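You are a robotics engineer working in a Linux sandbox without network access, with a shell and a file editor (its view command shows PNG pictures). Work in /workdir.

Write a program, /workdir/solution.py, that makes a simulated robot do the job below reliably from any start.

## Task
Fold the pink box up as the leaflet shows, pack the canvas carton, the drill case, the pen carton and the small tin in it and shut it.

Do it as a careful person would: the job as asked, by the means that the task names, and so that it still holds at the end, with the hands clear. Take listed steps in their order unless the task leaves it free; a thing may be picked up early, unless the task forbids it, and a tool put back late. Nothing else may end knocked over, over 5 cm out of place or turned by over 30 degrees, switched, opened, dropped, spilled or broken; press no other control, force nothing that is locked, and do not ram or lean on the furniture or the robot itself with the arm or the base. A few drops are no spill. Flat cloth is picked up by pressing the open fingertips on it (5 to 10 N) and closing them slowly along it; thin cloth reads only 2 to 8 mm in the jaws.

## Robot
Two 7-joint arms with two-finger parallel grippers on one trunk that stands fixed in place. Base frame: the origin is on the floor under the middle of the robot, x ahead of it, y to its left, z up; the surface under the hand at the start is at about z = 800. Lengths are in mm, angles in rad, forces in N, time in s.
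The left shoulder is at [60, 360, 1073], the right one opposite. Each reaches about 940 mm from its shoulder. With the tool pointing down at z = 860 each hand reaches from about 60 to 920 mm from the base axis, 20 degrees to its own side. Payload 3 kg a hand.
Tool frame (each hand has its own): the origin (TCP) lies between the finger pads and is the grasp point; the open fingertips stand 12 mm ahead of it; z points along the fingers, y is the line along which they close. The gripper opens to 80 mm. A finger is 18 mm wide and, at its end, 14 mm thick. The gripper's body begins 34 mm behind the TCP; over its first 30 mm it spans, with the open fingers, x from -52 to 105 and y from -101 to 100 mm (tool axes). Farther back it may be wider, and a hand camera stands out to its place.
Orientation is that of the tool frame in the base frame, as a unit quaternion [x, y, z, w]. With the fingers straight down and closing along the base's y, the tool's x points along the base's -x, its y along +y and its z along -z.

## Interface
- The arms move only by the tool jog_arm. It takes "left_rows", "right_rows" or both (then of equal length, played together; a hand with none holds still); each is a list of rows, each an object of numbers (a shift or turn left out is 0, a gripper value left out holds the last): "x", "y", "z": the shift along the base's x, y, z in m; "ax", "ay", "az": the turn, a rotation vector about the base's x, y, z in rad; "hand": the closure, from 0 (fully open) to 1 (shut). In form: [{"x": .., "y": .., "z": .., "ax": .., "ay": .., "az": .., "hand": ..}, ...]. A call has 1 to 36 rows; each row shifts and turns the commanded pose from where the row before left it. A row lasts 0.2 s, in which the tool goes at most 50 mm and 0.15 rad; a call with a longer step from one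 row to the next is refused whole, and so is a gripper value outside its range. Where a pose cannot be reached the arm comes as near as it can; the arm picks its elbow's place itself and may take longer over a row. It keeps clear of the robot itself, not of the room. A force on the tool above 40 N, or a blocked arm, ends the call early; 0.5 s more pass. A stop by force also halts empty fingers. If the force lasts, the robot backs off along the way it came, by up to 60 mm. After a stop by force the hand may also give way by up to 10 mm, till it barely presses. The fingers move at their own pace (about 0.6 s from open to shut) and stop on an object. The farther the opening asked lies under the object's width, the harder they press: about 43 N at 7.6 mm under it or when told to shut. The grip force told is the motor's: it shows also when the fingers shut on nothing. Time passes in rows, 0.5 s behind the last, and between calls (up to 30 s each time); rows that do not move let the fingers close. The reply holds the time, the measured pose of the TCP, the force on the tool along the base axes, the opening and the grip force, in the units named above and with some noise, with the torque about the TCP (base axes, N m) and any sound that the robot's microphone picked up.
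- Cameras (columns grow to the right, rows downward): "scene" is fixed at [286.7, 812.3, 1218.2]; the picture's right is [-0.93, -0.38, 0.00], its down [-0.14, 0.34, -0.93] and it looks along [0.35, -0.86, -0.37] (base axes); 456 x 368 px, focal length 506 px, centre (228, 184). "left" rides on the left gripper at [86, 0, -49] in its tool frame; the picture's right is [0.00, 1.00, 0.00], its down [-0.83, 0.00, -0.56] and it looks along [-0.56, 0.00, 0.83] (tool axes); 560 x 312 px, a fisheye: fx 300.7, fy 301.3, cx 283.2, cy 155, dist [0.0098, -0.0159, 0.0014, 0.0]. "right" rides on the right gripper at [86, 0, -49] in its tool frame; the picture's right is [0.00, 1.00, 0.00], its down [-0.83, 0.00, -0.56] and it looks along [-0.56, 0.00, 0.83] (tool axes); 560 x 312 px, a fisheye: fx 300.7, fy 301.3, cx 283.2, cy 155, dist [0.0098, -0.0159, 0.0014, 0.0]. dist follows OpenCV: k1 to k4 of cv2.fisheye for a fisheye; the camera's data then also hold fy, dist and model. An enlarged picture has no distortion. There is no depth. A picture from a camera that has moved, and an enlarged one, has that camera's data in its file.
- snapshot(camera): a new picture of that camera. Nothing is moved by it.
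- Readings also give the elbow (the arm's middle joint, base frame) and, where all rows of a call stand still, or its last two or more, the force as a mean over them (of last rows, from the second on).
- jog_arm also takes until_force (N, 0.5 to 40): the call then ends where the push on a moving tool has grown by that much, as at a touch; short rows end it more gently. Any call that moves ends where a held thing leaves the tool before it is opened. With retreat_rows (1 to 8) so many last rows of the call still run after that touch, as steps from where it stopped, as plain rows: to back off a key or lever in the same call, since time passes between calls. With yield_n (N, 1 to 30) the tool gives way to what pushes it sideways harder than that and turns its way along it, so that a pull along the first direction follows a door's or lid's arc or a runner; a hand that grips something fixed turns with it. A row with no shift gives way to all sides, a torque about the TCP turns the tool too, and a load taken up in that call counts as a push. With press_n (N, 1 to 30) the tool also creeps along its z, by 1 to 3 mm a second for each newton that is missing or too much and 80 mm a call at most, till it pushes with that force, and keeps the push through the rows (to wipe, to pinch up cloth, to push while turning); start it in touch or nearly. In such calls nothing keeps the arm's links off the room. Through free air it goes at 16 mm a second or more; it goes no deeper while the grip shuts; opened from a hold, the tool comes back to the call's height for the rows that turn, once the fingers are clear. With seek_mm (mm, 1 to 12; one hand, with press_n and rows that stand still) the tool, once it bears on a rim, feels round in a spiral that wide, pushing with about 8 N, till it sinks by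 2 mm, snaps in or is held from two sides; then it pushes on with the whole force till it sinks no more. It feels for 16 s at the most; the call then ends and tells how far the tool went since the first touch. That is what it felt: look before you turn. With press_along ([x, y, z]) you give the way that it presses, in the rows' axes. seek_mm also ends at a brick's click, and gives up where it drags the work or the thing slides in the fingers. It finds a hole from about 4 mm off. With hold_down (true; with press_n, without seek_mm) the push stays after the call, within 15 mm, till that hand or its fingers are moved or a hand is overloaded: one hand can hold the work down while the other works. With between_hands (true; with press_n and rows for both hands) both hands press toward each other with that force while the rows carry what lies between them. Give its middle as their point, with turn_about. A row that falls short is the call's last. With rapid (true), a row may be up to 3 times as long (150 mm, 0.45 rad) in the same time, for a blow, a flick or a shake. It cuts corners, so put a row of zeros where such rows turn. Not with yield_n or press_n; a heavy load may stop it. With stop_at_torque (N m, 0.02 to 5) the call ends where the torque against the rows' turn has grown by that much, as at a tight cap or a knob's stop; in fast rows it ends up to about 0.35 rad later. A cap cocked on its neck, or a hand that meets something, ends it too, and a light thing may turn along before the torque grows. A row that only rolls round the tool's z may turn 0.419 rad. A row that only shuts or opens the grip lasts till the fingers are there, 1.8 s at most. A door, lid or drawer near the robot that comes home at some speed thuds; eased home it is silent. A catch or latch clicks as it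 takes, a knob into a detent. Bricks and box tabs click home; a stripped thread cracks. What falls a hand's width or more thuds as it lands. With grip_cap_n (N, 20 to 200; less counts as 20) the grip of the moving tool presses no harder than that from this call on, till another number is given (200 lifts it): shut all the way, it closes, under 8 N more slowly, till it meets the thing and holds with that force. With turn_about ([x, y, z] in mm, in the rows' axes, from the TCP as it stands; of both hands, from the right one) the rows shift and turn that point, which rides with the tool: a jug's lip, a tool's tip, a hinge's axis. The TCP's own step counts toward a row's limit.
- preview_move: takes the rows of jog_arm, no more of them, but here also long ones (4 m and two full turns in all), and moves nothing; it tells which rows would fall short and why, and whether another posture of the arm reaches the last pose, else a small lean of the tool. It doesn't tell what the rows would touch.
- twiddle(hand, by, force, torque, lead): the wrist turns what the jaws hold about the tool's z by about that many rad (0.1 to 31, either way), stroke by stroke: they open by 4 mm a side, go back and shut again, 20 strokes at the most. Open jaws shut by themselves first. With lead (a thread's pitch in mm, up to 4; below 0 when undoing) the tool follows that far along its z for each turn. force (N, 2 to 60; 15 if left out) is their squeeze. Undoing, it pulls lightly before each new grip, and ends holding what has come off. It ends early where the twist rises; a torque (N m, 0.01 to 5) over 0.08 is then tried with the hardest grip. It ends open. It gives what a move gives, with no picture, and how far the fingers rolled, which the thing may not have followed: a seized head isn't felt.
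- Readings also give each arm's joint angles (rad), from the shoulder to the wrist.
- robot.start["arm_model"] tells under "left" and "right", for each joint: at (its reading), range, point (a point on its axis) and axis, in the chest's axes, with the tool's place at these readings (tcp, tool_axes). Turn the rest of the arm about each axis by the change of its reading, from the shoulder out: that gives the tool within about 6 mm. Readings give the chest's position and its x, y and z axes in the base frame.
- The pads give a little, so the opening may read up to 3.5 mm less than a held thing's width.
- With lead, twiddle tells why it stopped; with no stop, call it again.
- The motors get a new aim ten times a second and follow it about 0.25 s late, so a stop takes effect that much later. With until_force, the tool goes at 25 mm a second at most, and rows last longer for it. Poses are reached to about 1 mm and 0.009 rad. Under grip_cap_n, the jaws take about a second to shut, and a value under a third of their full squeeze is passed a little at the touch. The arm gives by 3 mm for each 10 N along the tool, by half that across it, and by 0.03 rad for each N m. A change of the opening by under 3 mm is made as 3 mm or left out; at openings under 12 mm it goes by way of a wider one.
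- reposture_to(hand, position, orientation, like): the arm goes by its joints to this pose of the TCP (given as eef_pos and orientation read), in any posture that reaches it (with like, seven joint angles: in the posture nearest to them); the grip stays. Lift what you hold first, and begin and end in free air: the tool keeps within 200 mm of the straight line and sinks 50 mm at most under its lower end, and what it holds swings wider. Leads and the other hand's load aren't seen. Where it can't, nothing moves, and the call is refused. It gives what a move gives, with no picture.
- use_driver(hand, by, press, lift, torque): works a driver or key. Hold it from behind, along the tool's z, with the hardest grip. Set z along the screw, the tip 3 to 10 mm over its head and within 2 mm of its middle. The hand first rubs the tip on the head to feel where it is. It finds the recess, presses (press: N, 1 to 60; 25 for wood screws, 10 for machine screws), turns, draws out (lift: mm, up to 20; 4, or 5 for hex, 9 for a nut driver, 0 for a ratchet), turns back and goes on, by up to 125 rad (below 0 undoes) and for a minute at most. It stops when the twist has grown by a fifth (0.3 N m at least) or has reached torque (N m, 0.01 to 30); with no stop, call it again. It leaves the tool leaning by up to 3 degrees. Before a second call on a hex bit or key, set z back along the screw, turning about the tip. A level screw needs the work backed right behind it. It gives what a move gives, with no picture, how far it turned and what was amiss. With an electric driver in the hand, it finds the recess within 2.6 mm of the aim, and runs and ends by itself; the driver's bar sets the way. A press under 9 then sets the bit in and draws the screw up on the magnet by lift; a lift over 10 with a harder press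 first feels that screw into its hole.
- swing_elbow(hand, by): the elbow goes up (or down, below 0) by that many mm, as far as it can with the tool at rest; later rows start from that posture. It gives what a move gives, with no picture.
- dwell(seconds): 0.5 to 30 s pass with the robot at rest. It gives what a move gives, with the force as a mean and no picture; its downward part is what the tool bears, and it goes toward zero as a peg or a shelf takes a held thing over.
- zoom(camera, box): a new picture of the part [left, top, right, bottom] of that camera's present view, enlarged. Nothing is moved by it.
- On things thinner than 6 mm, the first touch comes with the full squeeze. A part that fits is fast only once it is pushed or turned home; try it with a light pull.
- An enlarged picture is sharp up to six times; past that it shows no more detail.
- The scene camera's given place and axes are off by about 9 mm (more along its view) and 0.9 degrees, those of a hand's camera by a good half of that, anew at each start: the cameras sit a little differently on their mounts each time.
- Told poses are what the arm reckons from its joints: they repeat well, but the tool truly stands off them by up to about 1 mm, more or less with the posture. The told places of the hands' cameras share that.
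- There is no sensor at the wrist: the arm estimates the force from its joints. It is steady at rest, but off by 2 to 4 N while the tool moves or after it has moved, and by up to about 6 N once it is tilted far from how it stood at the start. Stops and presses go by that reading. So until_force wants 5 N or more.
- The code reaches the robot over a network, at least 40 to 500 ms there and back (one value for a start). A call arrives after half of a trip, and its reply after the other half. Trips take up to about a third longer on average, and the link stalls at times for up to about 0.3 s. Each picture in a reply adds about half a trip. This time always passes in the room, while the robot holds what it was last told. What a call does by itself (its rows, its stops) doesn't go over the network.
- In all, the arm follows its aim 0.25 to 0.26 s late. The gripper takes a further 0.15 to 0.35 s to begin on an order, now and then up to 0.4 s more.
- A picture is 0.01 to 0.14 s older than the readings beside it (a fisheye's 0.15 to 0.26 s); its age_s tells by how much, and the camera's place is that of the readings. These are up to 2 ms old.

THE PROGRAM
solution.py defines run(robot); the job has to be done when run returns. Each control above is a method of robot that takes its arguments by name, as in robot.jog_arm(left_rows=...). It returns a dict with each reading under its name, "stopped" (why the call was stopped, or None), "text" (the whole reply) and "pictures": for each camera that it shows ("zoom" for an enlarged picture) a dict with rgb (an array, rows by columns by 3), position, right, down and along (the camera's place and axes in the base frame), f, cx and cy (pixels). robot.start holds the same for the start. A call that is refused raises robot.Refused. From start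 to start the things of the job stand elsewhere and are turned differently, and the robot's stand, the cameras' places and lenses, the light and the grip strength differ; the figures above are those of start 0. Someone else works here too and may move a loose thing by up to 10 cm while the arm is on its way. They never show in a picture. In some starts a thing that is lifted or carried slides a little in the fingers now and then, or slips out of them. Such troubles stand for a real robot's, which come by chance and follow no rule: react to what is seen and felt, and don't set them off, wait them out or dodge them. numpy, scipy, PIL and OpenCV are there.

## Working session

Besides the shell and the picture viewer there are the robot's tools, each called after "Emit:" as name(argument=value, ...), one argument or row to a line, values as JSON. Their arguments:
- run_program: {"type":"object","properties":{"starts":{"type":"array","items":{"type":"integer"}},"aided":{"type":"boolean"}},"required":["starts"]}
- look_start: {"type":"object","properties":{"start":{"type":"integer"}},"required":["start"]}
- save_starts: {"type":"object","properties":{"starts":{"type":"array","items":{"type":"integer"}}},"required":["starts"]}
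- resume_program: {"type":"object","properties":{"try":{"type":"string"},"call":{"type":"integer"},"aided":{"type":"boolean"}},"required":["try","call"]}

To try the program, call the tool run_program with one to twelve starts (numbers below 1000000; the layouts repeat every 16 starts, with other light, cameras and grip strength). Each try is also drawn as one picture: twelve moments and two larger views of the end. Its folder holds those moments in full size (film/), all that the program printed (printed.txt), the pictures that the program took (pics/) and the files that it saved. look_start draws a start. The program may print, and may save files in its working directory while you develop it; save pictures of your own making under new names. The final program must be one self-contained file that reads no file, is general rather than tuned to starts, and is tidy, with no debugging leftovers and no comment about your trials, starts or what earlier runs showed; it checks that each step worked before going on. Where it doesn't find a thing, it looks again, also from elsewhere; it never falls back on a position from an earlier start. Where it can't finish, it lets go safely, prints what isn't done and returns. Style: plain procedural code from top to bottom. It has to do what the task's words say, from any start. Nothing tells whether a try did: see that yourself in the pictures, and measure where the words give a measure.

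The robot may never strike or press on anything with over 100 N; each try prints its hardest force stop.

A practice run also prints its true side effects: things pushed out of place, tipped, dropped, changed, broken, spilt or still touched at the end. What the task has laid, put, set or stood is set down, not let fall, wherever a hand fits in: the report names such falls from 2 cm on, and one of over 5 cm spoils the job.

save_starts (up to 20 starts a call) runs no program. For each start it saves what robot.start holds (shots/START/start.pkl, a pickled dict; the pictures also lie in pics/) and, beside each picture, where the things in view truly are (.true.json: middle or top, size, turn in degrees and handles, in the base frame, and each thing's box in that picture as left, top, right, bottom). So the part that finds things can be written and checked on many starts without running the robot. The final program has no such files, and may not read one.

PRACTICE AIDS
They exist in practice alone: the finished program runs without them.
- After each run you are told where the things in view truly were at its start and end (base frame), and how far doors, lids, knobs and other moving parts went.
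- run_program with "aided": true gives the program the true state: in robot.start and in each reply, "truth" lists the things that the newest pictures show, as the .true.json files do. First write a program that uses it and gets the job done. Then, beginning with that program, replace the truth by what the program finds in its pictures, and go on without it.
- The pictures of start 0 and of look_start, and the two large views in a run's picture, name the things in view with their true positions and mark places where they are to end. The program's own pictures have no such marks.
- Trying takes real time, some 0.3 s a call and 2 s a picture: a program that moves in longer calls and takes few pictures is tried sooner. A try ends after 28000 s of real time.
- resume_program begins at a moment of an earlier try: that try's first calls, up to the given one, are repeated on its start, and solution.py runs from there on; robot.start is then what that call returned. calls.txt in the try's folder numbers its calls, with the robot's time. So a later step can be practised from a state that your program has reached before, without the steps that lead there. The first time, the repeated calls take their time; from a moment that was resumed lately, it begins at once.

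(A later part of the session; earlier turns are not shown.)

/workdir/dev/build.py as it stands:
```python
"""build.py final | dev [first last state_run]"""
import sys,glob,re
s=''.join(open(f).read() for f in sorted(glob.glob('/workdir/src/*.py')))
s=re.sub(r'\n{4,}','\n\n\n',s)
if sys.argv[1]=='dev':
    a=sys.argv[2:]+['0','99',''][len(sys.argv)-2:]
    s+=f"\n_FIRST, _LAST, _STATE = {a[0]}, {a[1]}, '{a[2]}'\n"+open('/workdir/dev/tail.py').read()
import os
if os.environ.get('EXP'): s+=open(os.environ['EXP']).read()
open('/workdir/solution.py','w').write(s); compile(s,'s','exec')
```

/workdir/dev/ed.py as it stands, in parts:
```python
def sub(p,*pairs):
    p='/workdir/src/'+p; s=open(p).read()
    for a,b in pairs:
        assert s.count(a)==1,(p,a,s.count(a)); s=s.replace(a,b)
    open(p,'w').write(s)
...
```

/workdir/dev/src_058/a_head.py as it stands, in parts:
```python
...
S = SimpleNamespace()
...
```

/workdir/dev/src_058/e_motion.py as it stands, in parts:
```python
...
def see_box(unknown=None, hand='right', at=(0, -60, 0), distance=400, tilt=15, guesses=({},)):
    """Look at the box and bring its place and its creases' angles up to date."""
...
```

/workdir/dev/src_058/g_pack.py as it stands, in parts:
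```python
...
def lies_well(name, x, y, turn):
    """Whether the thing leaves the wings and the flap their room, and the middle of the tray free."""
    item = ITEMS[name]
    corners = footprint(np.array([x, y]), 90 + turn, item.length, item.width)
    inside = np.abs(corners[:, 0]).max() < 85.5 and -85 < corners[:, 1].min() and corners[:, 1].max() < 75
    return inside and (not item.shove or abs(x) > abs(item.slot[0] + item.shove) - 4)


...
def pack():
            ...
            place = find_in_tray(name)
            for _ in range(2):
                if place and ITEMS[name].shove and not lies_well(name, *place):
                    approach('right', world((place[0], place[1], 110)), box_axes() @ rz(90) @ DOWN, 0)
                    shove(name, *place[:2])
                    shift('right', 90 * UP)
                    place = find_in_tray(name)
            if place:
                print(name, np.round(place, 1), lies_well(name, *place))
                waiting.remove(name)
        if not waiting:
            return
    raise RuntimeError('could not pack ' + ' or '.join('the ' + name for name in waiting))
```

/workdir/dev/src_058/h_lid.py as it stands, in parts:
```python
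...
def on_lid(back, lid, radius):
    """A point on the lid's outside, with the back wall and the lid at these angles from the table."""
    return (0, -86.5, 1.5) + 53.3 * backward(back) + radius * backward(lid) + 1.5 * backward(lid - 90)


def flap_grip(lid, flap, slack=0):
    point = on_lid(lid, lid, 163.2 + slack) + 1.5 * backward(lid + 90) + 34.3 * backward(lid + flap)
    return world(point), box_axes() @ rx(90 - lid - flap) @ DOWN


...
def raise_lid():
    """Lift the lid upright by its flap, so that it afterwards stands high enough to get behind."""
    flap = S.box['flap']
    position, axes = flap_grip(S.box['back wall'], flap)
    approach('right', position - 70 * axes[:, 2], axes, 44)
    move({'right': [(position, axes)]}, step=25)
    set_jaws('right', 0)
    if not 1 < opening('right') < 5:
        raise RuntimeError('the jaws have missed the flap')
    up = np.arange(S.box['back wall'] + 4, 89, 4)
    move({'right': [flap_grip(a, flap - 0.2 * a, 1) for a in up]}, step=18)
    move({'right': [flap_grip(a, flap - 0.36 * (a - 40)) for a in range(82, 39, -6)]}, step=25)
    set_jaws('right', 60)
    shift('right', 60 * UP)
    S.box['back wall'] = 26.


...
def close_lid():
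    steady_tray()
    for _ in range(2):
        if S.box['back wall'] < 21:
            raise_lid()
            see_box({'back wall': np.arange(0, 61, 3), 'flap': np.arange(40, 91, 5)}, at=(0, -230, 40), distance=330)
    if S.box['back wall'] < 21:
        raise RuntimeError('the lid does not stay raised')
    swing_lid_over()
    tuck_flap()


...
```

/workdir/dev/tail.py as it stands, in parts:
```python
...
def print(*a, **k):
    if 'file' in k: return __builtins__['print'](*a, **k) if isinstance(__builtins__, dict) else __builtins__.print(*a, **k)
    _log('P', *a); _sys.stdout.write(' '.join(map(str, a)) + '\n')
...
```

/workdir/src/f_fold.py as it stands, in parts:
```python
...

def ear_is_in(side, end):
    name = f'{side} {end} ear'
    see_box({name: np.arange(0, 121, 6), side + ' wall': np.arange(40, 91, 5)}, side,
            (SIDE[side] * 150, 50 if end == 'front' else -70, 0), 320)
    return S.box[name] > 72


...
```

```bash
cd /workdir && cat > /tmp/e.py <<'E'
import sys; sys.path.insert(0,'/workdir/dev')
from ed import *
sub('f_fold.py',('return S.box[name] > 72',"return S.box[name] > (83 if end == 'back' else 72)"),
('''def ear_is_in(side, end):
''','''def ear_is_in(side, end):
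    """A back ear has to stand nearly square, as one that sticks out keeps the back wall from rising."""
'''))
sub('h_lid.py',('''def flap_grip(lid, flap, slack=0):
    point = on_lid(lid, lid, 163.2 + slack)''','''def flap_grip(back, lid, flap, slack=0):
    point = on_lid(back, lid, 163.2 + slack)'''),
('''    flap = S.box['flap']
    position, axes = flap_grip(S.box['back wall'], flap)
''','''    back, bend, flap = S.box['back wall'], S.box['lid'], S.box['flap']
    position, axes = flap_grip(back, back + bend, flap)
'''),
("np.arange(S.box['back wall'] + 4, 89, 4)","np.arange(back + 4, 89, 4)"),
("flap_grip(a, flap - 0.2 * a, 1)","flap_grip(a, max(a, back + bend), flap - 0.2 * a, 1)"),
("flap_grip(a, flap - 0.36 * (a - 40))","flap_grip(a, a, flap - 0.36 * (a - 40))"),
("see_box({'back wall': np.arange(0, 61, 3), 'flap': np.arange(40, 91, 5)}, at=(0, -230, 40), distance=330)",
"""see_box({'back wall': np.arange(0, 61, 3), 'flap': np.arange(40, 91, 5)}, at=(0, -230, 40), distance=330,
                    guesses=({'back wall': 26.}, {'back wall': 0., 'lid': 26.}))"""),
("""    S.box['back wall'] = 26.
""",""))
sub('g_pack.py',("                print(name, np.round(place, 1), lies_well(name, *place))\n",""))
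E
python /tmp/e.py && cat src/d_find.py && python dev/build.py dev 4 4 059_start15
```

```text
# ---------------------------------------------------------------- finding things in a picture

# seen: the faces that show the thing's colour; edged: those whose edges are sharp enough to measure.
# slot: where in the box it is let down; shove: how far it is then pushed toward a side wall;
# grip: how far from its middle it is held.
ITEMS = {
    'drill case': SimpleNamespace(
        length=85, width=52, height=20, colour=rainbow, seen=level_face(rectangle(74, 41.5), 20),
        edged=level_face(rectangle(74, 41.5), 20), slot=(30, 24), shove=23, grip=0),
    'small tin': SimpleNamespace(
        length=45, width=45, height=19, colour=crimson, seen=level_face(disc(15.2), 19),
        edged=level_face(disc(15.2), 19), slot=(33, -50), shove=25, grip=0),
    'pen carton': SimpleNamespace(
        length=125, width=26, height=18, colour=blue, seen=carton_faces(125, 26, 18),
        edged=level_face(rectangle(125, 26), 18), slot=(-43, -4), shove=-23, grip=0),
    'canvas carton': SimpleNamespace(
        length=130, width=45, height=20, colour=green, seen=carton_faces(130, 45, 20),
        edged=carton_faces(130, 45, 20), slot=(-9, -6), shove=0, grip=26),
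}


def find_item(pic, name, near, reach, z=0.):
    """Place and turn of a thing that lies z over the table within reach of a point, or None."""
    item = ITEMS[name]
    state = dict(x=near[0], y=near[1], yaw=0., z=z)
    yaws = np.arange(0, 180, 6) if item.length > item.width else [0.]
    if name == 'drill case':
        stripe = level_face(rectangle(18, 41.5), item.height)
        state, score = search(pic, yellow(pic)[1], lambda _: stripe, state, reach, yaws, item.height, 2)
        if score < 0.45:
            return None
        reach, yaws = (16, 16), state['yaw'] + np.arange(-12, 13, 4)
    strength, sure = item.colour(pic)
    state, score = search(pic, sure, lambda _: item.seen, state, reach, yaws, item.height, 2)
    if score < 0.48:
        return None
    state, _ = fit([(pic, strength)], lambda _: item.edged, state, dict(x=2, y=2, yaw=3), (4, 3, 3))
    return dict(state, score=score)


def find_table_edge(pics, near):
    """The table's front edge as (x at near's y, slope): the light line that stays put between views."""
    ridges, counts = 0, 0
    for pic in pics:
        grey = np.log(channels(pic).mean(0) + 12)
        free = pic['clear'] * (cv2.dilate(pink(pic)[1], np.ones((7, 7), np.uint8)) < 0.3)
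        top, xs, ys = top_view(pic, grey, (near[0] - 190, near[1]), (160, 450), S.table, 2)
        seen = top_view(pic, free.astype(np.float32), (near[0] - 190, near[1]), (160, 450), S.table, 2)[0]
        seen = cv2.erode(seen, np.ones((9, 1), np.uint8), borderValue=0) > 0.9
        top = cv2.blur(top, (9, 1))
        ridge = np.clip(top - np.roll(top, 3, 0), 0, 0.3) + np.clip(top - np.roll(top, -3, 0), -0.05, 0.15)
        ridges, counts = ridges + ridge * seen, counts + seen
    best = (-np.inf, None, None)
    for slope in np.arange(-0.08, 0.081, 0.004):
        rows = np.clip(np.arange(len(xs))[:, None] + np.round(slope * (ys - near[1]) / 2).astype(int), 0, len(xs) - 1)
        score = np.take_along_axis(ridges, rows, 0).sum(1) / (np.take_along_axis(counts, rows, 0).sum(1) + 150)
        if score.max() > best[0]:
            best = score.max(), xs[np.argmax(score)], slope
    return best


def find_leaflet(pic, edge):
    """The x of the standing leaflet's front foot and the y of its right end, or None."""
    grey = channels(pic).mean(0)
    light = (grey > max(70, 0.55 * np.percentile(grey, 98))) & (pink(pic)[1] < 0.5)
    top, xs, ys = top_view(pic, light * pic['clear'], (edge + 230, 80), (110, 340), S.table, 2)
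    top = cv2.morphologyEx((top > 0.5).astype(np.uint8), cv2.MORPH_OPEN, np.ones((3, 3), np.uint8))
    _, labels, stats, _ = cv2.connectedComponentsWithStats(top)
    if len(stats) < 2 or stats[1:, cv2.CC_STAT_WIDTH].max() < 100:
        return None
    sheet = labels == 1 + np.argmax(stats[1:, cv2.CC_STAT_WIDTH])
    foot = np.median(xs[np.argmax(sheet, 0)][sheet.any(0)])
    return foot, ys[sheet[(xs > foot - 4) & (xs < foot + 30)].any(0)].min()


def find_box(pic, guesses, unknown):
    """Fit the box to a picture, beginning with the likeliest of the states guessed.

    unknown gives for some creases all the angles to be tried; other bent ones may be a little off.
    Returns the state and the share of its outline that fits.
    """
    strength, sure = pink(pic)
    votes = (2 * sure - 1) * pic['clear']
    state = max(guesses, key=lambda guess: np.sum(votes * silhouette(pic, box_faces, guess)))
    loose = [name for name in PANELS if name != 'floor' and state[name] > 10]
    near, score = search(pic, sure, box_faces, state, (18, 18), state['yaw'] + np.arange(-4, 5, 2), 3, 3)
    if score < 0.8 * pic['clear'][silhouette(pic, box_faces, near) > 0].mean():
        far, far_score = search(pic, sure, box_faces, state, (150, 150), state['yaw'] + np.arange(-45, 46, 3), 3, 4)
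        if far_score > score + 0.04:
            near = far
    state = fit([(pic, strength)], box_faces, near, dict(x=5, y=5, yaw=2), (6, 4))[0]
    for _ in range(2 if len(unknown) > 1 else 1):
        for name, angles in unknown.items():
            scores = [np.sum(votes * silhouette(pic, box_faces, {**state, name: a})) - abs(a - state[name])
                      for a in angles]
            state[name] = float(angles[np.argmax(scores)])
    spread = {'x': 5, 'y': 5, 'yaw': 2, **{name: 1.5 for name in loose}, **{name: 5 for name in unknown}}
    return fit([(pic, strength)], box_faces, state, spread, (5, 4, 3))
```

Emit:
resume_program(
  try="059_start15",
  call=106,
  aided=true,
)

```text
start 15: the program ran to its end; ended at 259 s after 43 calls; force stops 0; side effects: kit box left side is still touched; picture: runs/060_start15/film.png
truly, at the start (base frame, mm): pink box middle [713.0, -335.0, 801.0], turned 151.0 degrees; canvas carton middle [634.0, 257.0, 810.0], turned 97.0 degrees; pink box inside top [712.0, -337.0, 803.0], turned 151.0 degrees; drill case middle [595.0, -97.0, 810.0], turned 164.0 degrees; pen carton middle [540.0, 200.0, 809.0], turned -75.0 degrees; small tin middle [581.0, 63.0, 809.0], turned 61.0 degrees; leaflet middle [794.0, 140.0, 933.0], turned -90.0 degrees; pink box right side middle [610.0, -277.0, 801.0], turned to 0.0 degrees (shut 90.0, open 0.0); pink box right front ear middle [665.0, -179.0, 801.0], turned to -0.0 degrees (shut 90.0, open 0.0); pink box right back ear middle [555.0, -375.0, 801.0], turned to 0.0 degrees (shut 90.0, open 0.0); pink box front wall middle [768.0, -236.0, 801.0], turned to -0.0 degrees (shut 90.0, open 0.0); pink box back wall middle [657.0, -434.0, 801.0], turned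 to -0.0 degrees (shut 90.0, open 0.0); pink box wall top middle [783.0, -210.0, 801.0], turned to -0.0 degrees (shut 90.0, open 0.0); pink box right lid wing middle [509.0, -478.0, 801.0], turned to 0.0 degrees (shut 90.0, open 0.0); pink box inner wall middle [797.0, -185.0, 801.0], turned to -0.0 degrees (shut 90.0, open 0.0); pink box lid middle [605.0, -528.0, 801.0], turned to 0.0 degrees (shut 90.0, open 0.0)
truly, at the end (base frame, mm): pink box middle [483.0, -302.0, 803.0], turned -88.0 degrees; canvas carton middle [634.0, 257.0, 810.0], turned 97.0 degrees; pink box inside top [485.0, -302.0, 804.0], turned -88.0 degrees; drill case middle [595.0, -97.0, 810.0], turned 164.0 degrees; pen carton middle [540.0, 200.0, 809.0], turned -75.0 degrees; small tin middle [581.0, 63.0, 809.0], turned 61.0 degrees; pink box left side middle [481.0, -200.0, 827.0], turned to 65.4 degrees (shut 90.0, open 0.0); pink box left front ear middle [398.0, -229.0, 841.0], turned to 88.3 degrees (shut 90.0, open 0.0); pink box left back ear middle [565.0, -224.0, 838.0], turned to 90.3 degrees (shut 90.0, open 0.0); pink box front wall middle [370.0, -306.0, 805.0], turned to -0.2 degrees (shut 90.0, open 0.0); pink box back wall middle [596.0, -299.0, 801.0], turned to 0.9 degrees (shut 90.0, open 0.0); pink box wall top middle [340.0, -307.0, 805.0], turned to -0.0 degrees (shut 90.0, open 0.0); pink box inner wall middle [311.0, -307.0, 805.0], turned to -0.0 degrees (shut 90.0, open 0.0); pink box right back ear middle [570.0, -384.0, 840.0], turned to 89.4 degrees (shut 90.0, open 0.0); pink box right front ear middle [403.0, -389.0, 843.0], turned to 89.0 degrees (shut 90.0, open 0.0); pink box right side middle [487.0, -410.0, 824.0], turned to 52.5 degrees (shut 90.0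, open 0.0)
truly, parts that move: pink box right side turns from 90 (shut) to 0 (open) degrees: 0 at the start, 0 to 128.6 on the way, 52.5 at the end; pink box right front ear turns from 90 (shut) to 0 (open) degrees: -0 at the start, -0 to 172 on the way, 89 at the end; pink box right back ear turns from 90 (shut) to 0 (open) degrees: 0 at the start, 0 to 172 on the way, 89.4 at the end; pink box front wall turns from 90 (shut) to 0 (open) degrees: -0 at the start, -0.2 to -0 on the way, -0.2 at the end; pink box back wall turns from 90 (shut) to 0 (open) degrees: -0 at the start, -1.5 to 1 on the way, 0.9 at the end; pink box wall top turns from 90 (shut) to 0 (open) degrees: -0 at the start, -0 to -0 on the way, -0 at the end; pink box right lid wing turns from 90 (shut) to 0 (open) degrees: 0 at the start, 0 to 0.8 on the way, 0.8 at the end; pink box inner wall turns from 90 (shut) to 0 (open) degrees: -0 at the start, -0 to -0 on the way, -0 at the end
The box is folded, packed and shut.
```

```bash
cd /workdir && grep -E "^@|push_ear<|^P" runs/060_start15/log.txt | sed -E 's/ J \[[^]]*\]//g' | cut -c1-170
```

```text
# 111 push_ear<fold_ears  r [-138.5  125.1   42.4] F [-0.9  2.9  0.9] w 0.0
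# 112 push_ear<fold_ears  r [-91.8  41.7  41.8] F [-1.7  4.4 -0.1] w 0.0
# 113 push_ear<fold_ears  r [-78.  116.3 130.2] F [-1.   1.7 -0.2] w 0.0
@ 115 r box 488.7,-302.1,91.4 cov 0.94 err 1.7,-1.1,0.4 rw=54(52) rfe=90(89)
# 122 push_ear<fold_ears  l [137.3 126.2  42.7] F [0.8 0.7 2.1] w 0.0
# 123 push_ear<fold_ears  l [90.1 43.3 42.9] F [-0.4 -0.4  0.8] w 0.0
# 124 push_ear<fold_ears  l [ 76.9 118.4 130.1] F [ 1.2 -0.9  0.9] w 0.0
@ 126 l box 489.7,-300.3,90.4 cov 0.86 err 1.7,1.7,-0.6 lw=56(55) lfe=90(89)
# 128 push_ear<fold_ears  l [ 138.1 -124.3   42.2] F [-0.2  0.2  1.3] w 0.0
# 129 push_ear<fold_ears  l [ 90.9 -40.7  41.9] F [ 2.  -1.6  2.8] w 0.0
# 130 push_ear<fold_ears  l [  76.9 -115.2  130.3] F [ 1.2 -0.7  0.3] w 0.0
@ 132 l box 484.1,-302.1,92.4 cov 0.95 err 1.1,0.9,0.4 lw=53(53) lbe=83(83)
# 134 push_ear<fold_ears  l [ 138.  -123.9   41.9] F [ 0.7 -0.2  1.6] w 0.0
# 135 push_ear<fold_ears  l [ 90.9 -40.3  42. ] F [ 1.2 -1.1  1.7] w 0.0
# 136 push_ear<fold_ears  l [  76.9 -115.3  129.5] F [ 1.2 -0.3  0.5] w 0.0
@ 138 l box 485.3,-302.7,92.1 cov 0.94 err 1.3,0.3,0.1 lw=50(50) lbe=91(90)
# 145 push_ear<fold_ears  r [-139.  -125.8   42. ] F [-0.9  2.6  0.9] w 0.0
# 146 push_ear<fold_ears  r [-91.4 -42.2  41.6] F [ 1.1  3.5 -0.4] w 0.0
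# 147 push_ear<fold_ears  r [ -76.9 -116.7  129.9] F [-1.6  2.  -2.4] w 0.0
@ 149 r box 484.4,-300.6,91.5 cov 1.00 err 1.4,1.4,-0.5 rw=52(52) rbe=89(89)
P The box is folded, packed and shut.
```

```bash
cd /workdir
rm -rf dev/src_061; cp -r src dev/src_061; python dev/build.py dev
```

```text
(no output)
```

Emit:
run_program(
  starts=[17,18,20,21,25,26],
  aided=true,
)

```text
start 17: the program ran to its end; ended at 706 s after 405 calls; force stops 0; side effects: none; picture: runs/061_start17/film.png
truly, at the start (base frame, mm): pink box middle [608.0, -318.0, 801.0], turned 178.0 degrees; canvas carton middle [652.0, 211.0, 810.0], turned 92.0 degrees; pink box inside top [608.0, -319.0, 803.0], turned 178.0 degrees; drill case middle [635.0, -43.0, 810.0], turned 165.0 degrees; pen carton middle [535.0, 45.0, 809.0], turned -108.0 degrees; small tin middle [540.0, 157.0, 809.0], turned 18.0 degrees; pink box right front ear middle [494.0, -200.0, 801.0], turned to -0.0 degrees (shut 90.0, open 0.0); pink box right side middle [490.0, -313.0, 801.0], turned to -0.0 degrees (shut 90.0, open 0.0); pink box front wall middle [612.0, -205.0, 801.0], turned to -0.0 degrees (shut 90.0, open 0.0); pink box wall top middle [614.0, -175.0, 801.0], turned to -0.0 degrees (shut 90.0, open 0.0); pink box inner wall middle [615.0, -145.0, 801.0], turned to -0.0 degrees (shut 90.0, open 0.0); pink box right back ear middle [485.0, -425.0, 801.0], turned to 0.0 degrees (shut 90.0, open 0.0); pink box left front ear middle [730.0, -210.0, 801.0], turned to -0.0 degrees (shut 90.0, open 0.0); pink box back wall middle [603.0, -431.0, 801.0], turned to -0.0 degrees (shut 90.0, open 0.0); pink box left side middle [726.0, -323.0, 801.0], turned to 0.0 degrees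 (shut 90.0, open 0.0); leaflet middle [794.0, 140.0, 933.0], turned -90.0 degrees
truly, at the end (base frame, mm): pink box middle [587.0, -267.0, 801.0], turned 179.0 degrees; canvas carton middle [578.0, -272.0, 813.0], turned 89.0 degrees; pink box inside top [587.0, -268.0, 803.0], turned 179.0 degrees; drill case middle [638.0, -246.0, 813.0], turned -91.0 degrees; pen carton middle [519.0, -271.0, 812.0], turned -91.0 degrees; small tin middle [643.0, -319.0, 812.0], turned 80.0 degrees; pink box right back ear middle [523.0, -349.0, 828.0], turned to 89.5 degrees (shut 90.0, open 0.0); pink box back wall middle [585.0, -354.0, 828.0], turned to 87.5 degrees (shut 90.0, open 0.0); pink box right lid wing middle [500.0, -268.0, 835.0], turned to 91.5 degrees (shut 90.0, open 0.0); pink box lid middle [587.0, -274.0, 856.0], turned to 91.5 degrees (shut 90.0, open 0.0); pink box right side middle [495.0, -265.0, 828.0], turned to 89.8 degrees (shut 90.0, open 0.0); pink box left back ear middle [648.0, -351.0, 828.0], turned to 89.5 degrees (shut 90.0, open 0.0); pink box left lid wing middle [673.0, -272.0, 835.0], turned to 90.8 degrees (shut 90.0, open 0.0); pink box left side middle [679.0, -268.0, 828.0], turned to 89.2 degrees (shut 90.0, open 0.0); pink box wall top middle [588.0, -183.0, 855.0], turned to 88.2 degrees (shut 90.0, open 0.0); pink box right front ear middle [526.0, -182.0, 828.0], turned to 89.6 degrees (shut 90.0, open 0.0)
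truly, parts that move: pink box right front ear turns from 90 (shut) to 0 (open) degrees: -0 at the start, -0 to 171.9 on the way, 89.6 at the end; pink box right side turns from 90 (shut) to 0 (open) degrees: -0 at the start, -0 to 128.8 on the way, 89.8 at the end; pink box front wall turns from 90 (shut) to 0 (open) degrees: -0 at the start, -0.5 to 90.5 on the way, 89.5 at the end; pink box wall top turns from 90 (shut) to 0 (open) degrees: -0 at the start, -0.3 to 99.1 on the way, 88.2 at the end; pink box inner wall turns from 90 (shut) to 0 (open) degrees: -0 at the start, -0.1 to 110.3 on the way, 91.1 at the end; pink box right back ear turns from 90 (shut) to 0 (open) degrees: 0 at the start, 0 to 172 on the way, 89.5 at the end; pink box left front ear turns from 90 (shut) to 0 (open) degrees: -0 at the start, -0 to 171.5 on the way, 89.6 at the end; pink box back wall turns from 90 (shut) to 0 (open) degrees: -0 at the start, -2 to 90.5 on the way, 87.5 at the end
The box is folded, packed and shut.

start 18: the program ran to its end; ended at 748 s after 426 calls; force stops 0; side effects: none; picture: runs/061_start18/film.png
truly, at the start (base frame, mm): pink box middle [642.0, -243.0, 801.0], turned 160.0 degrees; canvas carton middle [583.0, 284.0, 810.0], turned 29.0 degrees; pink box inside top [641.0, -244.0, 803.0], turned 160.0 degrees; drill case middle [590.0, 70.0, 810.0], turned -97.0 degrees; pen carton middle [523.0, 51.0, 809.0], turned -84.0 degrees; small tin middle [567.0, 177.0, 809.0], turned -8.0 degrees; leaflet middle [775.0, 206.0, 933.0], turned -88.0 degrees; pink box right side middle [531.0, -202.0, 801.0], turned to 0.0 degrees (shut 90.0, open 0.0); pink box right front ear middle [570.0, -96.0, 801.0], turned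 to -0.0 degrees (shut 90.0, open 0.0); pink box front wall middle [681.0, -137.0, 801.0], turned to -0.0 degrees (shut 90.0, open 0.0); pink box right back ear middle [492.0, -307.0, 801.0], turned to 0.0 degrees (shut 90.0, open 0.0); pink box back wall middle [603.0, -349.0, 801.0], turned to -0.0 degrees (shut 90.0, open 0.0); pink box wall top middle [692.0, -109.0, 801.0], turned to -0.0 degrees (shut 90.0, open 0.0); pink box inner wall middle [702.0, -81.0, 801.0], turned to -0.0 degrees (shut 90.0, open 0.0); pink box left side middle [753.0, -284.0, 801.0], turned to 0.0 degrees (shut 90.0, open 0.0); pink box left front ear middle [792.0, -178.0, 801.0], turned to -0.0 degrees (shut 90.0, open 0.0)
truly, at the end (base frame, mm): canvas carton middle [578.0, -276.0, 813.0], turned 88.0 degrees; pink box back wall middle [583.0, -355.0, 828.0], turned to 87.7 degrees (shut 90.0, open 0.0); pink box right lid wing middle [499.0, -268.0, 834.0], turned to 91.4 degrees (shut 90.0, open 0.0); pink box lid middle [586.0, -275.0, 855.0], turned to 91.9 degrees (shut 90.0, open 0.0); pink box right side middle [494.0, -265.0, 828.0], turned to 90.0 degrees (shut 90.0, open 0.0); pink box left side middle [678.0, -271.0, 828.0], turned to 89.2 degrees (shut 90.0, open 0.0); pink box wall top middle [588.0, -184.0, 855.0], turned to 89.6 degrees (shut 90.0, open 0.0); pink box inner wall middle [588.0, -188.0, 828.0], turned to 89.7 degrees (shut 90.0, open 0.0); pink box front wall middle [589.0, -181.0, 828.0], turned to 89.5 degrees (shut 90.0, open 0.0)
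truly, parts that move: pink box right side turns from 90 (shut) to 0 (open) degrees: 0 at the start, 0 to 129.6 on the way, 90 at the end; pink box right front ear turns from 90 (shut) to 0 (open) degrees: -0 at the start, -0 to 170.7 on the way, 89.6 at the end; pink box front wall turns from 90 (shut) to 0 (open) degrees: -0 at the start, -0.3 to 90.6 on the way, 89.5 at the end; pink box right back ear turns from 90 (shut) to 0 (open) degrees: 0 at the start, 0 to 171.5 on the way, 89.5 at the end; pink box back wall turns from 90 (shut) to 0 (open) degrees: -0 at the start, -1.3 to 90.5 on the way, 87.7 at the end; pink box wall top turns from 90 (shut) to 0 (open) degrees: -0 at the start, -0.3 to 99.1 on the way, 89.6 at the end; pink box inner wall turns from 90 (shut) to 0 (open) degrees: -0 at the start, -0.2 to 110.9 on the way, 89.7 at the end; pink box left side turns from 90 (shut) to 0 (open) degrees: 0 at the start, 0 to 129.1 on the way, 89.2 at the end
The box is folded, packed and shut.

start 20: the program ran to its end; ended at 716 s after 429 calls; force stops 0; side effects: none; picture: runs/061_start20/film.png
truly, at the start (base frame, mm): pink box middle [702.0, -402.0, 801.0], turned -173.0 degrees; canvas carton middle [720.0, 170.0, 810.0], turned -93.0 degrees; pink box inside top [702.0, -403.0, 803.0], turned -173.0 degrees; drill case middle [734.0, 14.0, 810.0], turned -87.0 degrees; pen carton middle [642.0, 65.0, 809.0], turned -85.0 degrees; small tin middle [650.0, -81.0, 809.0], turned 101.0 degrees; pink box right front ear middle [571.0, -305.0, 801.0], turned to -0.0 degrees (shut 90.0, open 0.0); pink box right side middle [584.0, -416.0, 801.0], turned to -0.0 degrees (shut 90.0, open 0.0); leaflet middle [894.0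, 90.0, 933.0], turned -90.0 degrees; pink box wall top middle [684.0, -260.0, 801.0], turned to -0.0 degrees (shut 90.0, open 0.0); pink box front wall middle [688.0, -289.0, 801.0], turned to -0.0 degrees (shut 90.0, open 0.0); pink box inner wall middle [680.0, -230.0, 801.0], turned to -0.0 degrees (shut 90.0, open 0.0); pink box right back ear middle [599.0, -528.0, 801.0], turned to 0.0 degrees (shut 90.0, open 0.0)
truly, at the end (base frame, mm): canvas carton middle [674.0, -274.0, 813.0], turned 89.0 degrees; pen carton middle [618.0, -273.0, 812.0], turned -91.0 degrees; small tin middle [742.0, -322.0, 812.0], turned -110.0 degrees; pink box right back ear middle [620.0, -351.0, 828.0], turned to 89.5 degrees (shut 90.0, open 0.0); pink box right lid wing middle [597.0, -270.0, 834.0], turned to 91.6 degrees (shut 90.0, open 0.0); pink box back wall middle [682.0, -355.0, 828.0], turned to 87.7 degrees (shut 90.0, open 0.0); pink box right side middle [592.0, -267.0, 828.0], turned to 89.8 degrees (shut 90.0, open 0.0); pink box lid middle [683.0, -275.0, 855.0], turned to 92.0 degrees (shut 90.0, open 0.0); pink box left back ear middle [745.0, -352.0, 828.0], turned to 89.7 degrees (shut 90.0, open 0.0)
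truly, parts that move: pink box right front ear turns from 90 (shut) to 0 (open) degrees: -0 at the start, -0 to 172 on the way, 89.6 at the end; pink box right side turns from 90 (shut) to 0 (open) degrees: -0 at the start, -0 to 129.1 on the way, 89.8 at the end; pink box wall top turns from 90 (shut) to 0 (open) degrees: -0 at the start, -0.2 to 98.9 on the way, 88 at the end; pink box front wall turns from 90 (shut) to 0 (open) degrees: -0 at the start, -0.6 to 90.5 on the way, 89.5 at the end; pink box inner wall turns from 90 (shut) to 0 (open) degrees: -0 at the start, -0.1 to 110.3 on the way, 91.2 at the end; pink box right back ear turns from 90 (shut) to 0 (open) degrees: 0 at the start, 0 to 172 on the way, 89.5 at the end; pink box left side turns from 90 (shut) to 0 (open) degrees: 0 at the start, 0 to 129.2 on the way, 89.2 at the end; pink box back wall turns from 90 (shut) to 0 (open) degrees: -0 at the start, -1.4 to 90.5 on the way, 87.7 at the end
The box is folded, packed and shut.

start 21: the program ran to its end; ended at 686 s after 419 calls; force stops 0; side effects: none; picture: runs/061_start21/film.png
truly, at the start (base frame, mm): pink box middle [632.0, -310.0, 801.0], turned 151.0 degrees; canvas carton middle [592.0, 259.0, 810.0], turned -65.0 degrees; pink box inside top [631.0, -311.0, 803.0], turned 151.0 degrees; drill case middle [601.0, 8.0, 810.0], turned -174.0 degrees; pen carton middle [510.0, -56.0, 809.0], turned -81.0 degrees; small tin middle [564.0, 127.0, 809.0], turned -22.0 degrees; leaflet middle [794.0, 145.0, 933.0], turned -89.0 degrees; pink box right side middle [528.0, -253.0, 801.0], turned to 0.0 degrees (shut 90.0, open 0.0); pink box right back ear middle [474.0, -352.0, 801.0], turned to 0.0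 degrees (shut 90.0, open 0.0); pink box right front ear middle [582.0, -155.0, 801.0], turned to -0.0 degrees (shut 90.0, open 0.0); pink box back wall middle [577.0, -409.0, 801.0], turned to -0.0 degrees (shut 90.0, open 0.0); pink box front wall middle [686.0, -211.0, 801.0], turned to -0.0 degrees (shut 90.0, open 0.0); pink box right lid wing middle [429.0, -455.0, 801.0], turned to 0.0 degrees (shut 90.0, open 0.0); pink box wall top middle [701.0, -184.0, 801.0], turned to -0.0 degrees (shut 90.0, open 0.0); pink box inner wall middle [715.0, -159.0, 801.0], turned to -0.0 degrees (shut 90.0, open 0.0); pink box lid middle [525.0, -504.0, 801.0], turned to -0.0 degrees (shut 90.0, open 0.0)
truly, at the end (base frame, mm): canvas carton middle [570.0, -292.0, 813.0], turned 91.0 degrees; pink box right back ear middle [516.0, -368.0, 828.0], turned to 89.5 degrees (shut 90.0, open 0.0); pink box back wall middle [579.0, -373.0, 828.0], turned to 87.7 degrees (shut 90.0, open 0.0); pink box right lid wing middle [494.0, -288.0, 834.0], turned to 91.8 degrees (shut 90.0, open 0.0); pink box lid middle [580.0, -292.0, 854.0], turned to 92.4 degrees (shut 90.0, open 0.0); pink box right side middle [488.0, -284.0, 828.0], turned to 89.3 degrees (shut 90.0, open 0.0); pink box wall top middle [581.0, -202.0, 854.0], turned to 90.7 degrees (shut 90.0, open 0.0); pink box left side middle [672.0, -287.0, 828.0], turned to 89.3 degrees (shut 90.0, open 0.0); pink box inner wall middle [581.0, -206.0, 828.0], turned to 88.6 degrees (shut 90.0, open 0.0); pink box front wall middle [581.0, -198.0, 828.0], turned to 89.5 degrees (shut 90.0, open 0.0)
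truly, parts that move: pink box right side turns from 90 (shut) to 0 (open) degrees: 0 at the start, 0 to 128.8 on the way, 89.3 at the end; pink box right back ear turns from 90 (shut) to 0 (open) degrees: 0 at the start, 0 to 172 on the way, 89.5 at the end; pink box right front ear turns from 90 (shut) to 0 (open) degrees: -0 at the start, -0 to 171.8 on the way, 89.6 at the end; pink box back wall turns from 90 (shut) to 0 (open) degrees: -0 at the start, -2.1 to 90.5 on the way, 87.7 at the end; pink box front wall turns from 90 (shut) to 0 (open) degrees: -0 at the start, -0.5 to 90.5 on the way, 89.5 at the end; pink box right lid wing turns from 90 (shut) to 0 (open) degrees: 0 at the start, 0 to 172 on the way, 91.8 at the end; pink box wall top turns from 90 (shut) to 0 (open) degrees: -0 at the start, -0.2 to 98 on the way, 90.7 at the end; pink box inner wall turns from 90 (shut) to 0 (open) degrees: -0 at the start, -0.2 to 109.8 on the way, 88.6 at the end
The box is folded, packed and shut.

start 25: the program ran to its end; ended at 827 s after 437 calls; force stops 0; side effects: none; picture: runs/061_start25/film.png
truly, at the start (base frame, mm): pink box middle [748.0, -290.0, 801.0], turned 164.0 degrees; canvas carton middle [675.0, 334.0, 810.0], turned 64.0 degrees; pink box inside top [748.0, -292.0, 803.0], turned 164.0 degrees; drill case middle [607.0, 35.0, 810.0], turned -55.0 degrees; pen carton middle [671.0, 164.0, 809.0], turned -59.0 degrees; small tin middle [649.0, -76.0, 809.0], turned 2.0 degrees; pink box right back ear middle [604.0, -365.0, 801.0], turned to 0.0 degrees (shut 90.0, open 0.0); pink box right lid wing middle [582.0, -476.0, 801.0], turned to 0.0 degrees (shut 90.0, open 0.0); pink box right side middle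 [635.0, -257.0, 801.0], turned to 0.0 degrees (shut 90.0, open 0.0); pink box back wall middle [717.0, -399.0, 801.0], turned to -0.0 degrees (shut 90.0, open 0.0); pink box lid middle [687.0, -503.0, 801.0], turned to 0.0 degrees (shut 90.0, open 0.0); leaflet middle [844.0, 140.0, 933.0], turned -90.0 degrees; pink box right front ear middle [666.0, -149.0, 801.0], turned to -0.0 degrees (shut 90.0, open 0.0); pink box lid flap middle [658.0, -602.0, 801.0], turned to 0.0 degrees (shut 90.0, open 0.0); pink box left back ear middle [830.0, -431.0, 801.0], turned to 0.0 degrees (shut 90.0, open 0.0); pink box left lid wing middle [789.0, -536.0, 801.0], turned to 0.0 degrees (shut 90.0, open 0.0)
truly, at the end (base frame, mm): canvas carton middle [623.0, -271.0, 813.0], turned 90.0 degrees; pink box back wall middle [632.0, -354.0, 828.0], turned to 88.3 degrees (shut 90.0, open 0.0); pink box right lid wing middle [546.0, -269.0, 834.0], turned to 91.6 degrees (shut 90.0, open 0.0); pink box right side middle [541.0, -266.0, 828.0], turned to 90.1 degrees (shut 90.0, open 0.0); pink box lid middle [633.0, -273.0, 854.0], turned to 91.9 degrees (shut 90.0, open 0.0); pink box wall top middle [633.0, -183.0, 855.0], turned to 87.7 degrees (shut 90.0, open 0.0); pink box left side middle [724.0, -267.0, 828.0], turned to 89.3 degrees (shut 90.0, open 0.0); pink box inner wall middle [633.0, -187.0, 829.0], turned to 91.5 degrees (shut 90.0, open 0.0)
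truly, parts that move: pink box right back ear turns from 90 (shut) to 0 (open) degrees: 0 at the start, 0 to 172 on the way, 89.5 at the end; pink box right lid wing turns from 90 (shut) to 0 (open) degrees: 0 at the start, 0 to 172 on the way, 91.6 at the end; pink box right side turns from 90 (shut) to 0 (open) degrees: 0 at the start, 0 to 128.1 on the way, 90.1 at the end; pink box back wall turns from 90 (shut) to 0 (open) degrees: -0 at the start, -2.2 to 90.5 on the way, 88.3 at the end; pink box lid turns from 90 (shut) to 0 (open) degrees: 0 at the start, -1.6 to 91.9 on the way, 91.9 at the end; pink box right front ear turns from 90 (shut) to 0 (open) degrees: -0 at the start, -0 to 172 on the way, 89.6 at the end; pink box lid flap turns from 90 (shut) to 0 (open) degrees: 0 at the start, 0 to 124.1 on the way, 88 at the end; pink box left back ear turns from 90 (shut) to 0 (open) degrees: 0 at the start, 0 to 171.7 on the way, 90.4 at the end
The box is folded, packed and shut.

start 26: the program ran to its end; ended at 676 s after 404 calls; force stops 0; side effects: none; picture: runs/061_start26/film.png
truly, at the start (base frame, mm): pink box middle [669.0, -291.0, 801.0], turned 174.0 degrees; canvas carton middle [577.0, 303.0, 810.0], turned -166.0 degrees; pink box inside top [669.0, -293.0, 803.0], turned 174.0 degrees; drill case middle [604.0, -19.0, 810.0], turned 5.0 degrees; pen carton middle [578.0, 126.0, 809.0], turned -68.0 degrees; small tin middle [508.0, -63.0, 809.0], turned -57.0 degrees; pink box right side middle [551.0, -280.0, 801.0], turned to 0.0 degrees (shut 90.0, open 0.0); leaflet middle [776.0, 133.0, 933.0], turned -89.0 degrees; pink box right back ear middle [541.0, -392.0, 801.0], turned to 0.0 degrees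 (shut 90.0, open 0.0); pink box right front ear middle [562.0, -168.0, 801.0], turned to -0.0 degrees (shut 90.0, open 0.0); pink box back wall middle [658.0, -404.0, 801.0], turned to -0.0 degrees (shut 90.0, open 0.0); pink box front wall middle [680.0, -178.0, 801.0], turned to -0.0 degrees (shut 90.0, open 0.0); pink box wall top middle [683.0, -148.0, 801.0], turned to -0.0 degrees (shut 90.0, open 0.0); pink box inner wall middle [686.0, -119.0, 801.0], turned to -0.0 degrees (shut 90.0, open 0.0); pink box right lid wing middle [540.0, -504.0, 801.0], turned to 0.0 degrees (shut 90.0, open 0.0); pink box left side middle [786.0, -302.0, 801.0], turned to 0.0 degrees (shut 90.0, open 0.0)
truly, at the end (base frame, mm): canvas carton middle [577.0, -276.0, 813.0], turned -91.0 degrees; pink box back wall middle [584.0, -356.0, 828.0], turned to 87.6 degrees (shut 90.0, open 0.0); pink box right lid wing middle [500.0, -269.0, 834.0], turned to 90.9 degrees (shut 90.0, open 0.0); pink box lid middle [586.0, -275.0, 855.0], turned to 92.0 degrees (shut 90.0, open 0.0); pink box right side middle [495.0, -266.0, 828.0], turned to 89.9 degrees (shut 90.0, open 0.0); pink box left side middle [678.0, -271.0, 828.0], turned to 89.2 degrees (shut 90.0, open 0.0); pink box wall top middle [589.0, -185.0, 855.0], turned to 89.7 degrees (shut 90.0, open 0.0); pink box lid flap middle [589.0, -193.0, 833.0], turned to 87.6 degrees (shut 90.0, open 0.0); pink box inner wall middle [589.0, -188.0, 828.0], turned to 89.5 degrees (shut 90.0, open 0.0); pink box front wall middle [589.0, -181.0, 828.0], turned to 89.5 degrees (shut 90.0, open 0.0)
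truly, parts that move: pink box right side turns from 90 (shut) to 0 (open) degrees: 0 at the start, 0 to 128.5 on the way, 89.9 at the end; pink box right back ear turns from 90 (shut) to 0 (open) degrees: 0 at the start, 0 to 171.8 on the way, 89.5 at the end; pink box right front ear turns from 90 (shut) to 0 (open) degrees: -0 at the start, -0 to 171.8 on the way, 89.6 at the end; pink box back wall turns from 90 (shut) to 0 (open) degrees: -0 at the start, -1.2 to 90.5 on the way, 87.6 at the end; pink box front wall turns from 90 (shut) to 0 (open) degrees: -0 at the start, -0.4 to 90.6 on the way, 89.5 at the end; pink box wall top turns from 90 (shut) to 0 (open) degrees: -0 at the start, -0.6 to 97 on the way, 89.7 at the end; pink box inner wall turns from 90 (shut) to 0 (open) degrees: -0 at the start, -0.5 to 111.6 on the way, 89.5 at the end; pink box right lid wing turns from 90 (shut) to 0 (open) degrees: 0 at the start, 0 to 172 on the way, 90.9 at the end
The box is folded, packed and shut.
```

```bash
cd /workdir && dev/sm.sh 061 | grep -vE "rwg=100\(9[0-9]\)$|rw=5[0-9]\(65\)$"
```

```text
--- /workdir/runs/061_start17 0:0 1:16 2:67 3:76 4:100 5:137 6:195 7:228 8:249 9:275 10:370 end:405 
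S table 799.8 edge 480 leaflet [704.5 -72. ] lane -270 [ -2.9  -3.7 -13.2  -0.6  -0.    0.1]
@ 151 r box 517.6,-267.9,59.7 cov 0.82 err 0.6,0.1,-0.3 rw=52(65) rbe=94(89)
P The box is folded, packed and shut.
--- /workdir/runs/061_start18 0:0 1:16 2:67 3:75 4:99 5:136 6:196 7:229 8:250 9:276 10:391 end:426 
i 16 r canvas carton 587,286,29 s 0.65 err 3.6,2.5,0 z 810.0 tilt 0
S table 800.3 edge 480 leaflet [686.  -6.] lane -270 [-5.7  2.6 -2.3 -0.2  0.1  0. ]
@ 108 r box 486.7,-273.3,90.4 cov 0.94 err 2.7,-1.3,-0.6 rw=55(53) rfe=90(92)
@ 151 r box 518.8,-267.3,59.7 cov 0.92 err 2.8,1.7,-0.3
i 391 r canvas carton 577,-274,89 s 0.58 err 0.8,-0.4,-0 z 813.0 tilt 0
@ 408 r box 587.7,-269.7,-1.7 cov 0.94 err 2.7,0.3,-0.7 BW=25 flap=61(61)
P The box is folded, packed and shut.
--- /workdir/runs/061_start20 0:0 1:16 2:60 3:70 4:94 5:137 6:195 7:228 8:249 9:277 10:395 end:429 
S table 799.6 edge 579 leaflet [ 803.1 -124. ] lane -270 [ 4.1 -0.4 -4.3 -0.1  0.  -0. ]
@ 120 l box 577.7,-274.1,94.3 cov 0.91 err 0.7,-2.1,0.3 lw=65(65) lbe=42(63)
! 274 travel<look_at  r [  37.2 -152.1  264.9] F [ 0.2  0.7 -1.4] w 80.0 right hand OOR: row 11 (row 11: the arm is stretched; short by 10.0 mm and 0.07 rad)
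! 275 travel<look_at  r [  37.1 -152.1  265.1] F [ 0.  -0.6 -0.3] w 80.0 right hand OOR: row 1 (row 1: the arm is stretched; short by 10.0 mm and 0.07 rad)
! 276 travel<look_at  r [  36.9 -152.1  265.3] F [ 0.4 -0.7 -0.8] w 80.0 right hand OOR: row 1 (row 1: the arm is stretched; short by 10.0 mm and 0.07 rad)
i 325 r drill case 739,14,93 s 0.89 err 5.1,0.4,-0 z 810.0 tilt 0
i 325 r canvas carton 725,172,87 s 0.80 err 4.8,1.6,-0 z 810.0 tilt 0
P The box is folded, packed and shut.
--- /workdir/runs/061_start21 0:0 1:16 2:74 3:82 4:106 5:143 6:202 7:235 8:256 9:282 10:384 end:419 
S table 798.5 edge 479 leaflet [703.1 -68. ] lane -286 [-1.4  0.9 -8.3 -0.2  0.5 -0.3]
@ 132 l box 487.9,-296.1,92.9 cov 0.96 err 1.9,-3.1,0.9 lw=54(54) lbe=90(88)
P The box is folded, packed and shut.
--- /workdir/runs/061_start25 0:0 1:16 2:74 3:82 4:106 5:143 6:202 7:235 8:256 9:282 10:402 end:437 
i 16 r canvas carton 674,338,64 s 0.82 err -1.3,3.8,-0 z 810.0 tilt 0
S table 799.9 edge 527 leaflet [751.5 -70. ] lane -270 [-3.2  1.4 -7.9 -0.1  0.5  0.3]
i 402 r canvas carton 622,-272,90 s 0.57 err -1.0,-0.6,0 z 813.0 tilt 0
P The box is folded, packed and shut.
--- /workdir/runs/061_start26 0:0 1:16 2:60 3:69 4:93 5:130 6:189 7:222 8:243 9:269 10:369 end:404 
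S table 800.5 edge 479 leaflet [685.5 -80. ] lane -270 [-1.6 -1.9 -3.9 -0.1  0.4 -0. ]
@ 113 l box 485.5,-273.6,90.4 cov 0.91 err 0.5,0.4,-0.6 lw=56(55) lfe=96(88)
@ 119 l box 483.5,-274.4,90.8 cov 0.98 err -0.5,-0.4,-0.2 lw=53(52) lfe=96(88) lbe=90(89)
@ 130 r box 482.7,-276.6,90.5 cov 0.98 err -1.3,-1.6,-0.5 lfe=96(87) rw=55(54) rbe=90(88)
@ 136 r box 484.4,-274.9,90.5 cov 0.99 err 0.4,0.1,-0.5 lfe=96(87)
@ 144 r box 516.6,-269.7,60.0 cov 0.92 err 1.6,0.3,0.0 lfe=96(87)
@ 189 r box 516.6,-269.7,60.1 cov 1.00 err -0.4,0.3,0.1 FW=90(90) iw=90(89) lw=90(89) lfe=96(90) rw=95(90)
i 295 r canvas carton 578,307,14 s 0.72 err 0.9,3.9,-0 z 810.0 tilt 0
i 337 r pen carton 516,-273,89 s 0.50 err 0.7,-1.0,0 z 812.0 tilt 0
i 369 r canvas carton 574,-277,90 s 0.60 err -0.7,-0.9,-0 z 813.0 tilt 0
P The box is folded, packed and shut.
```

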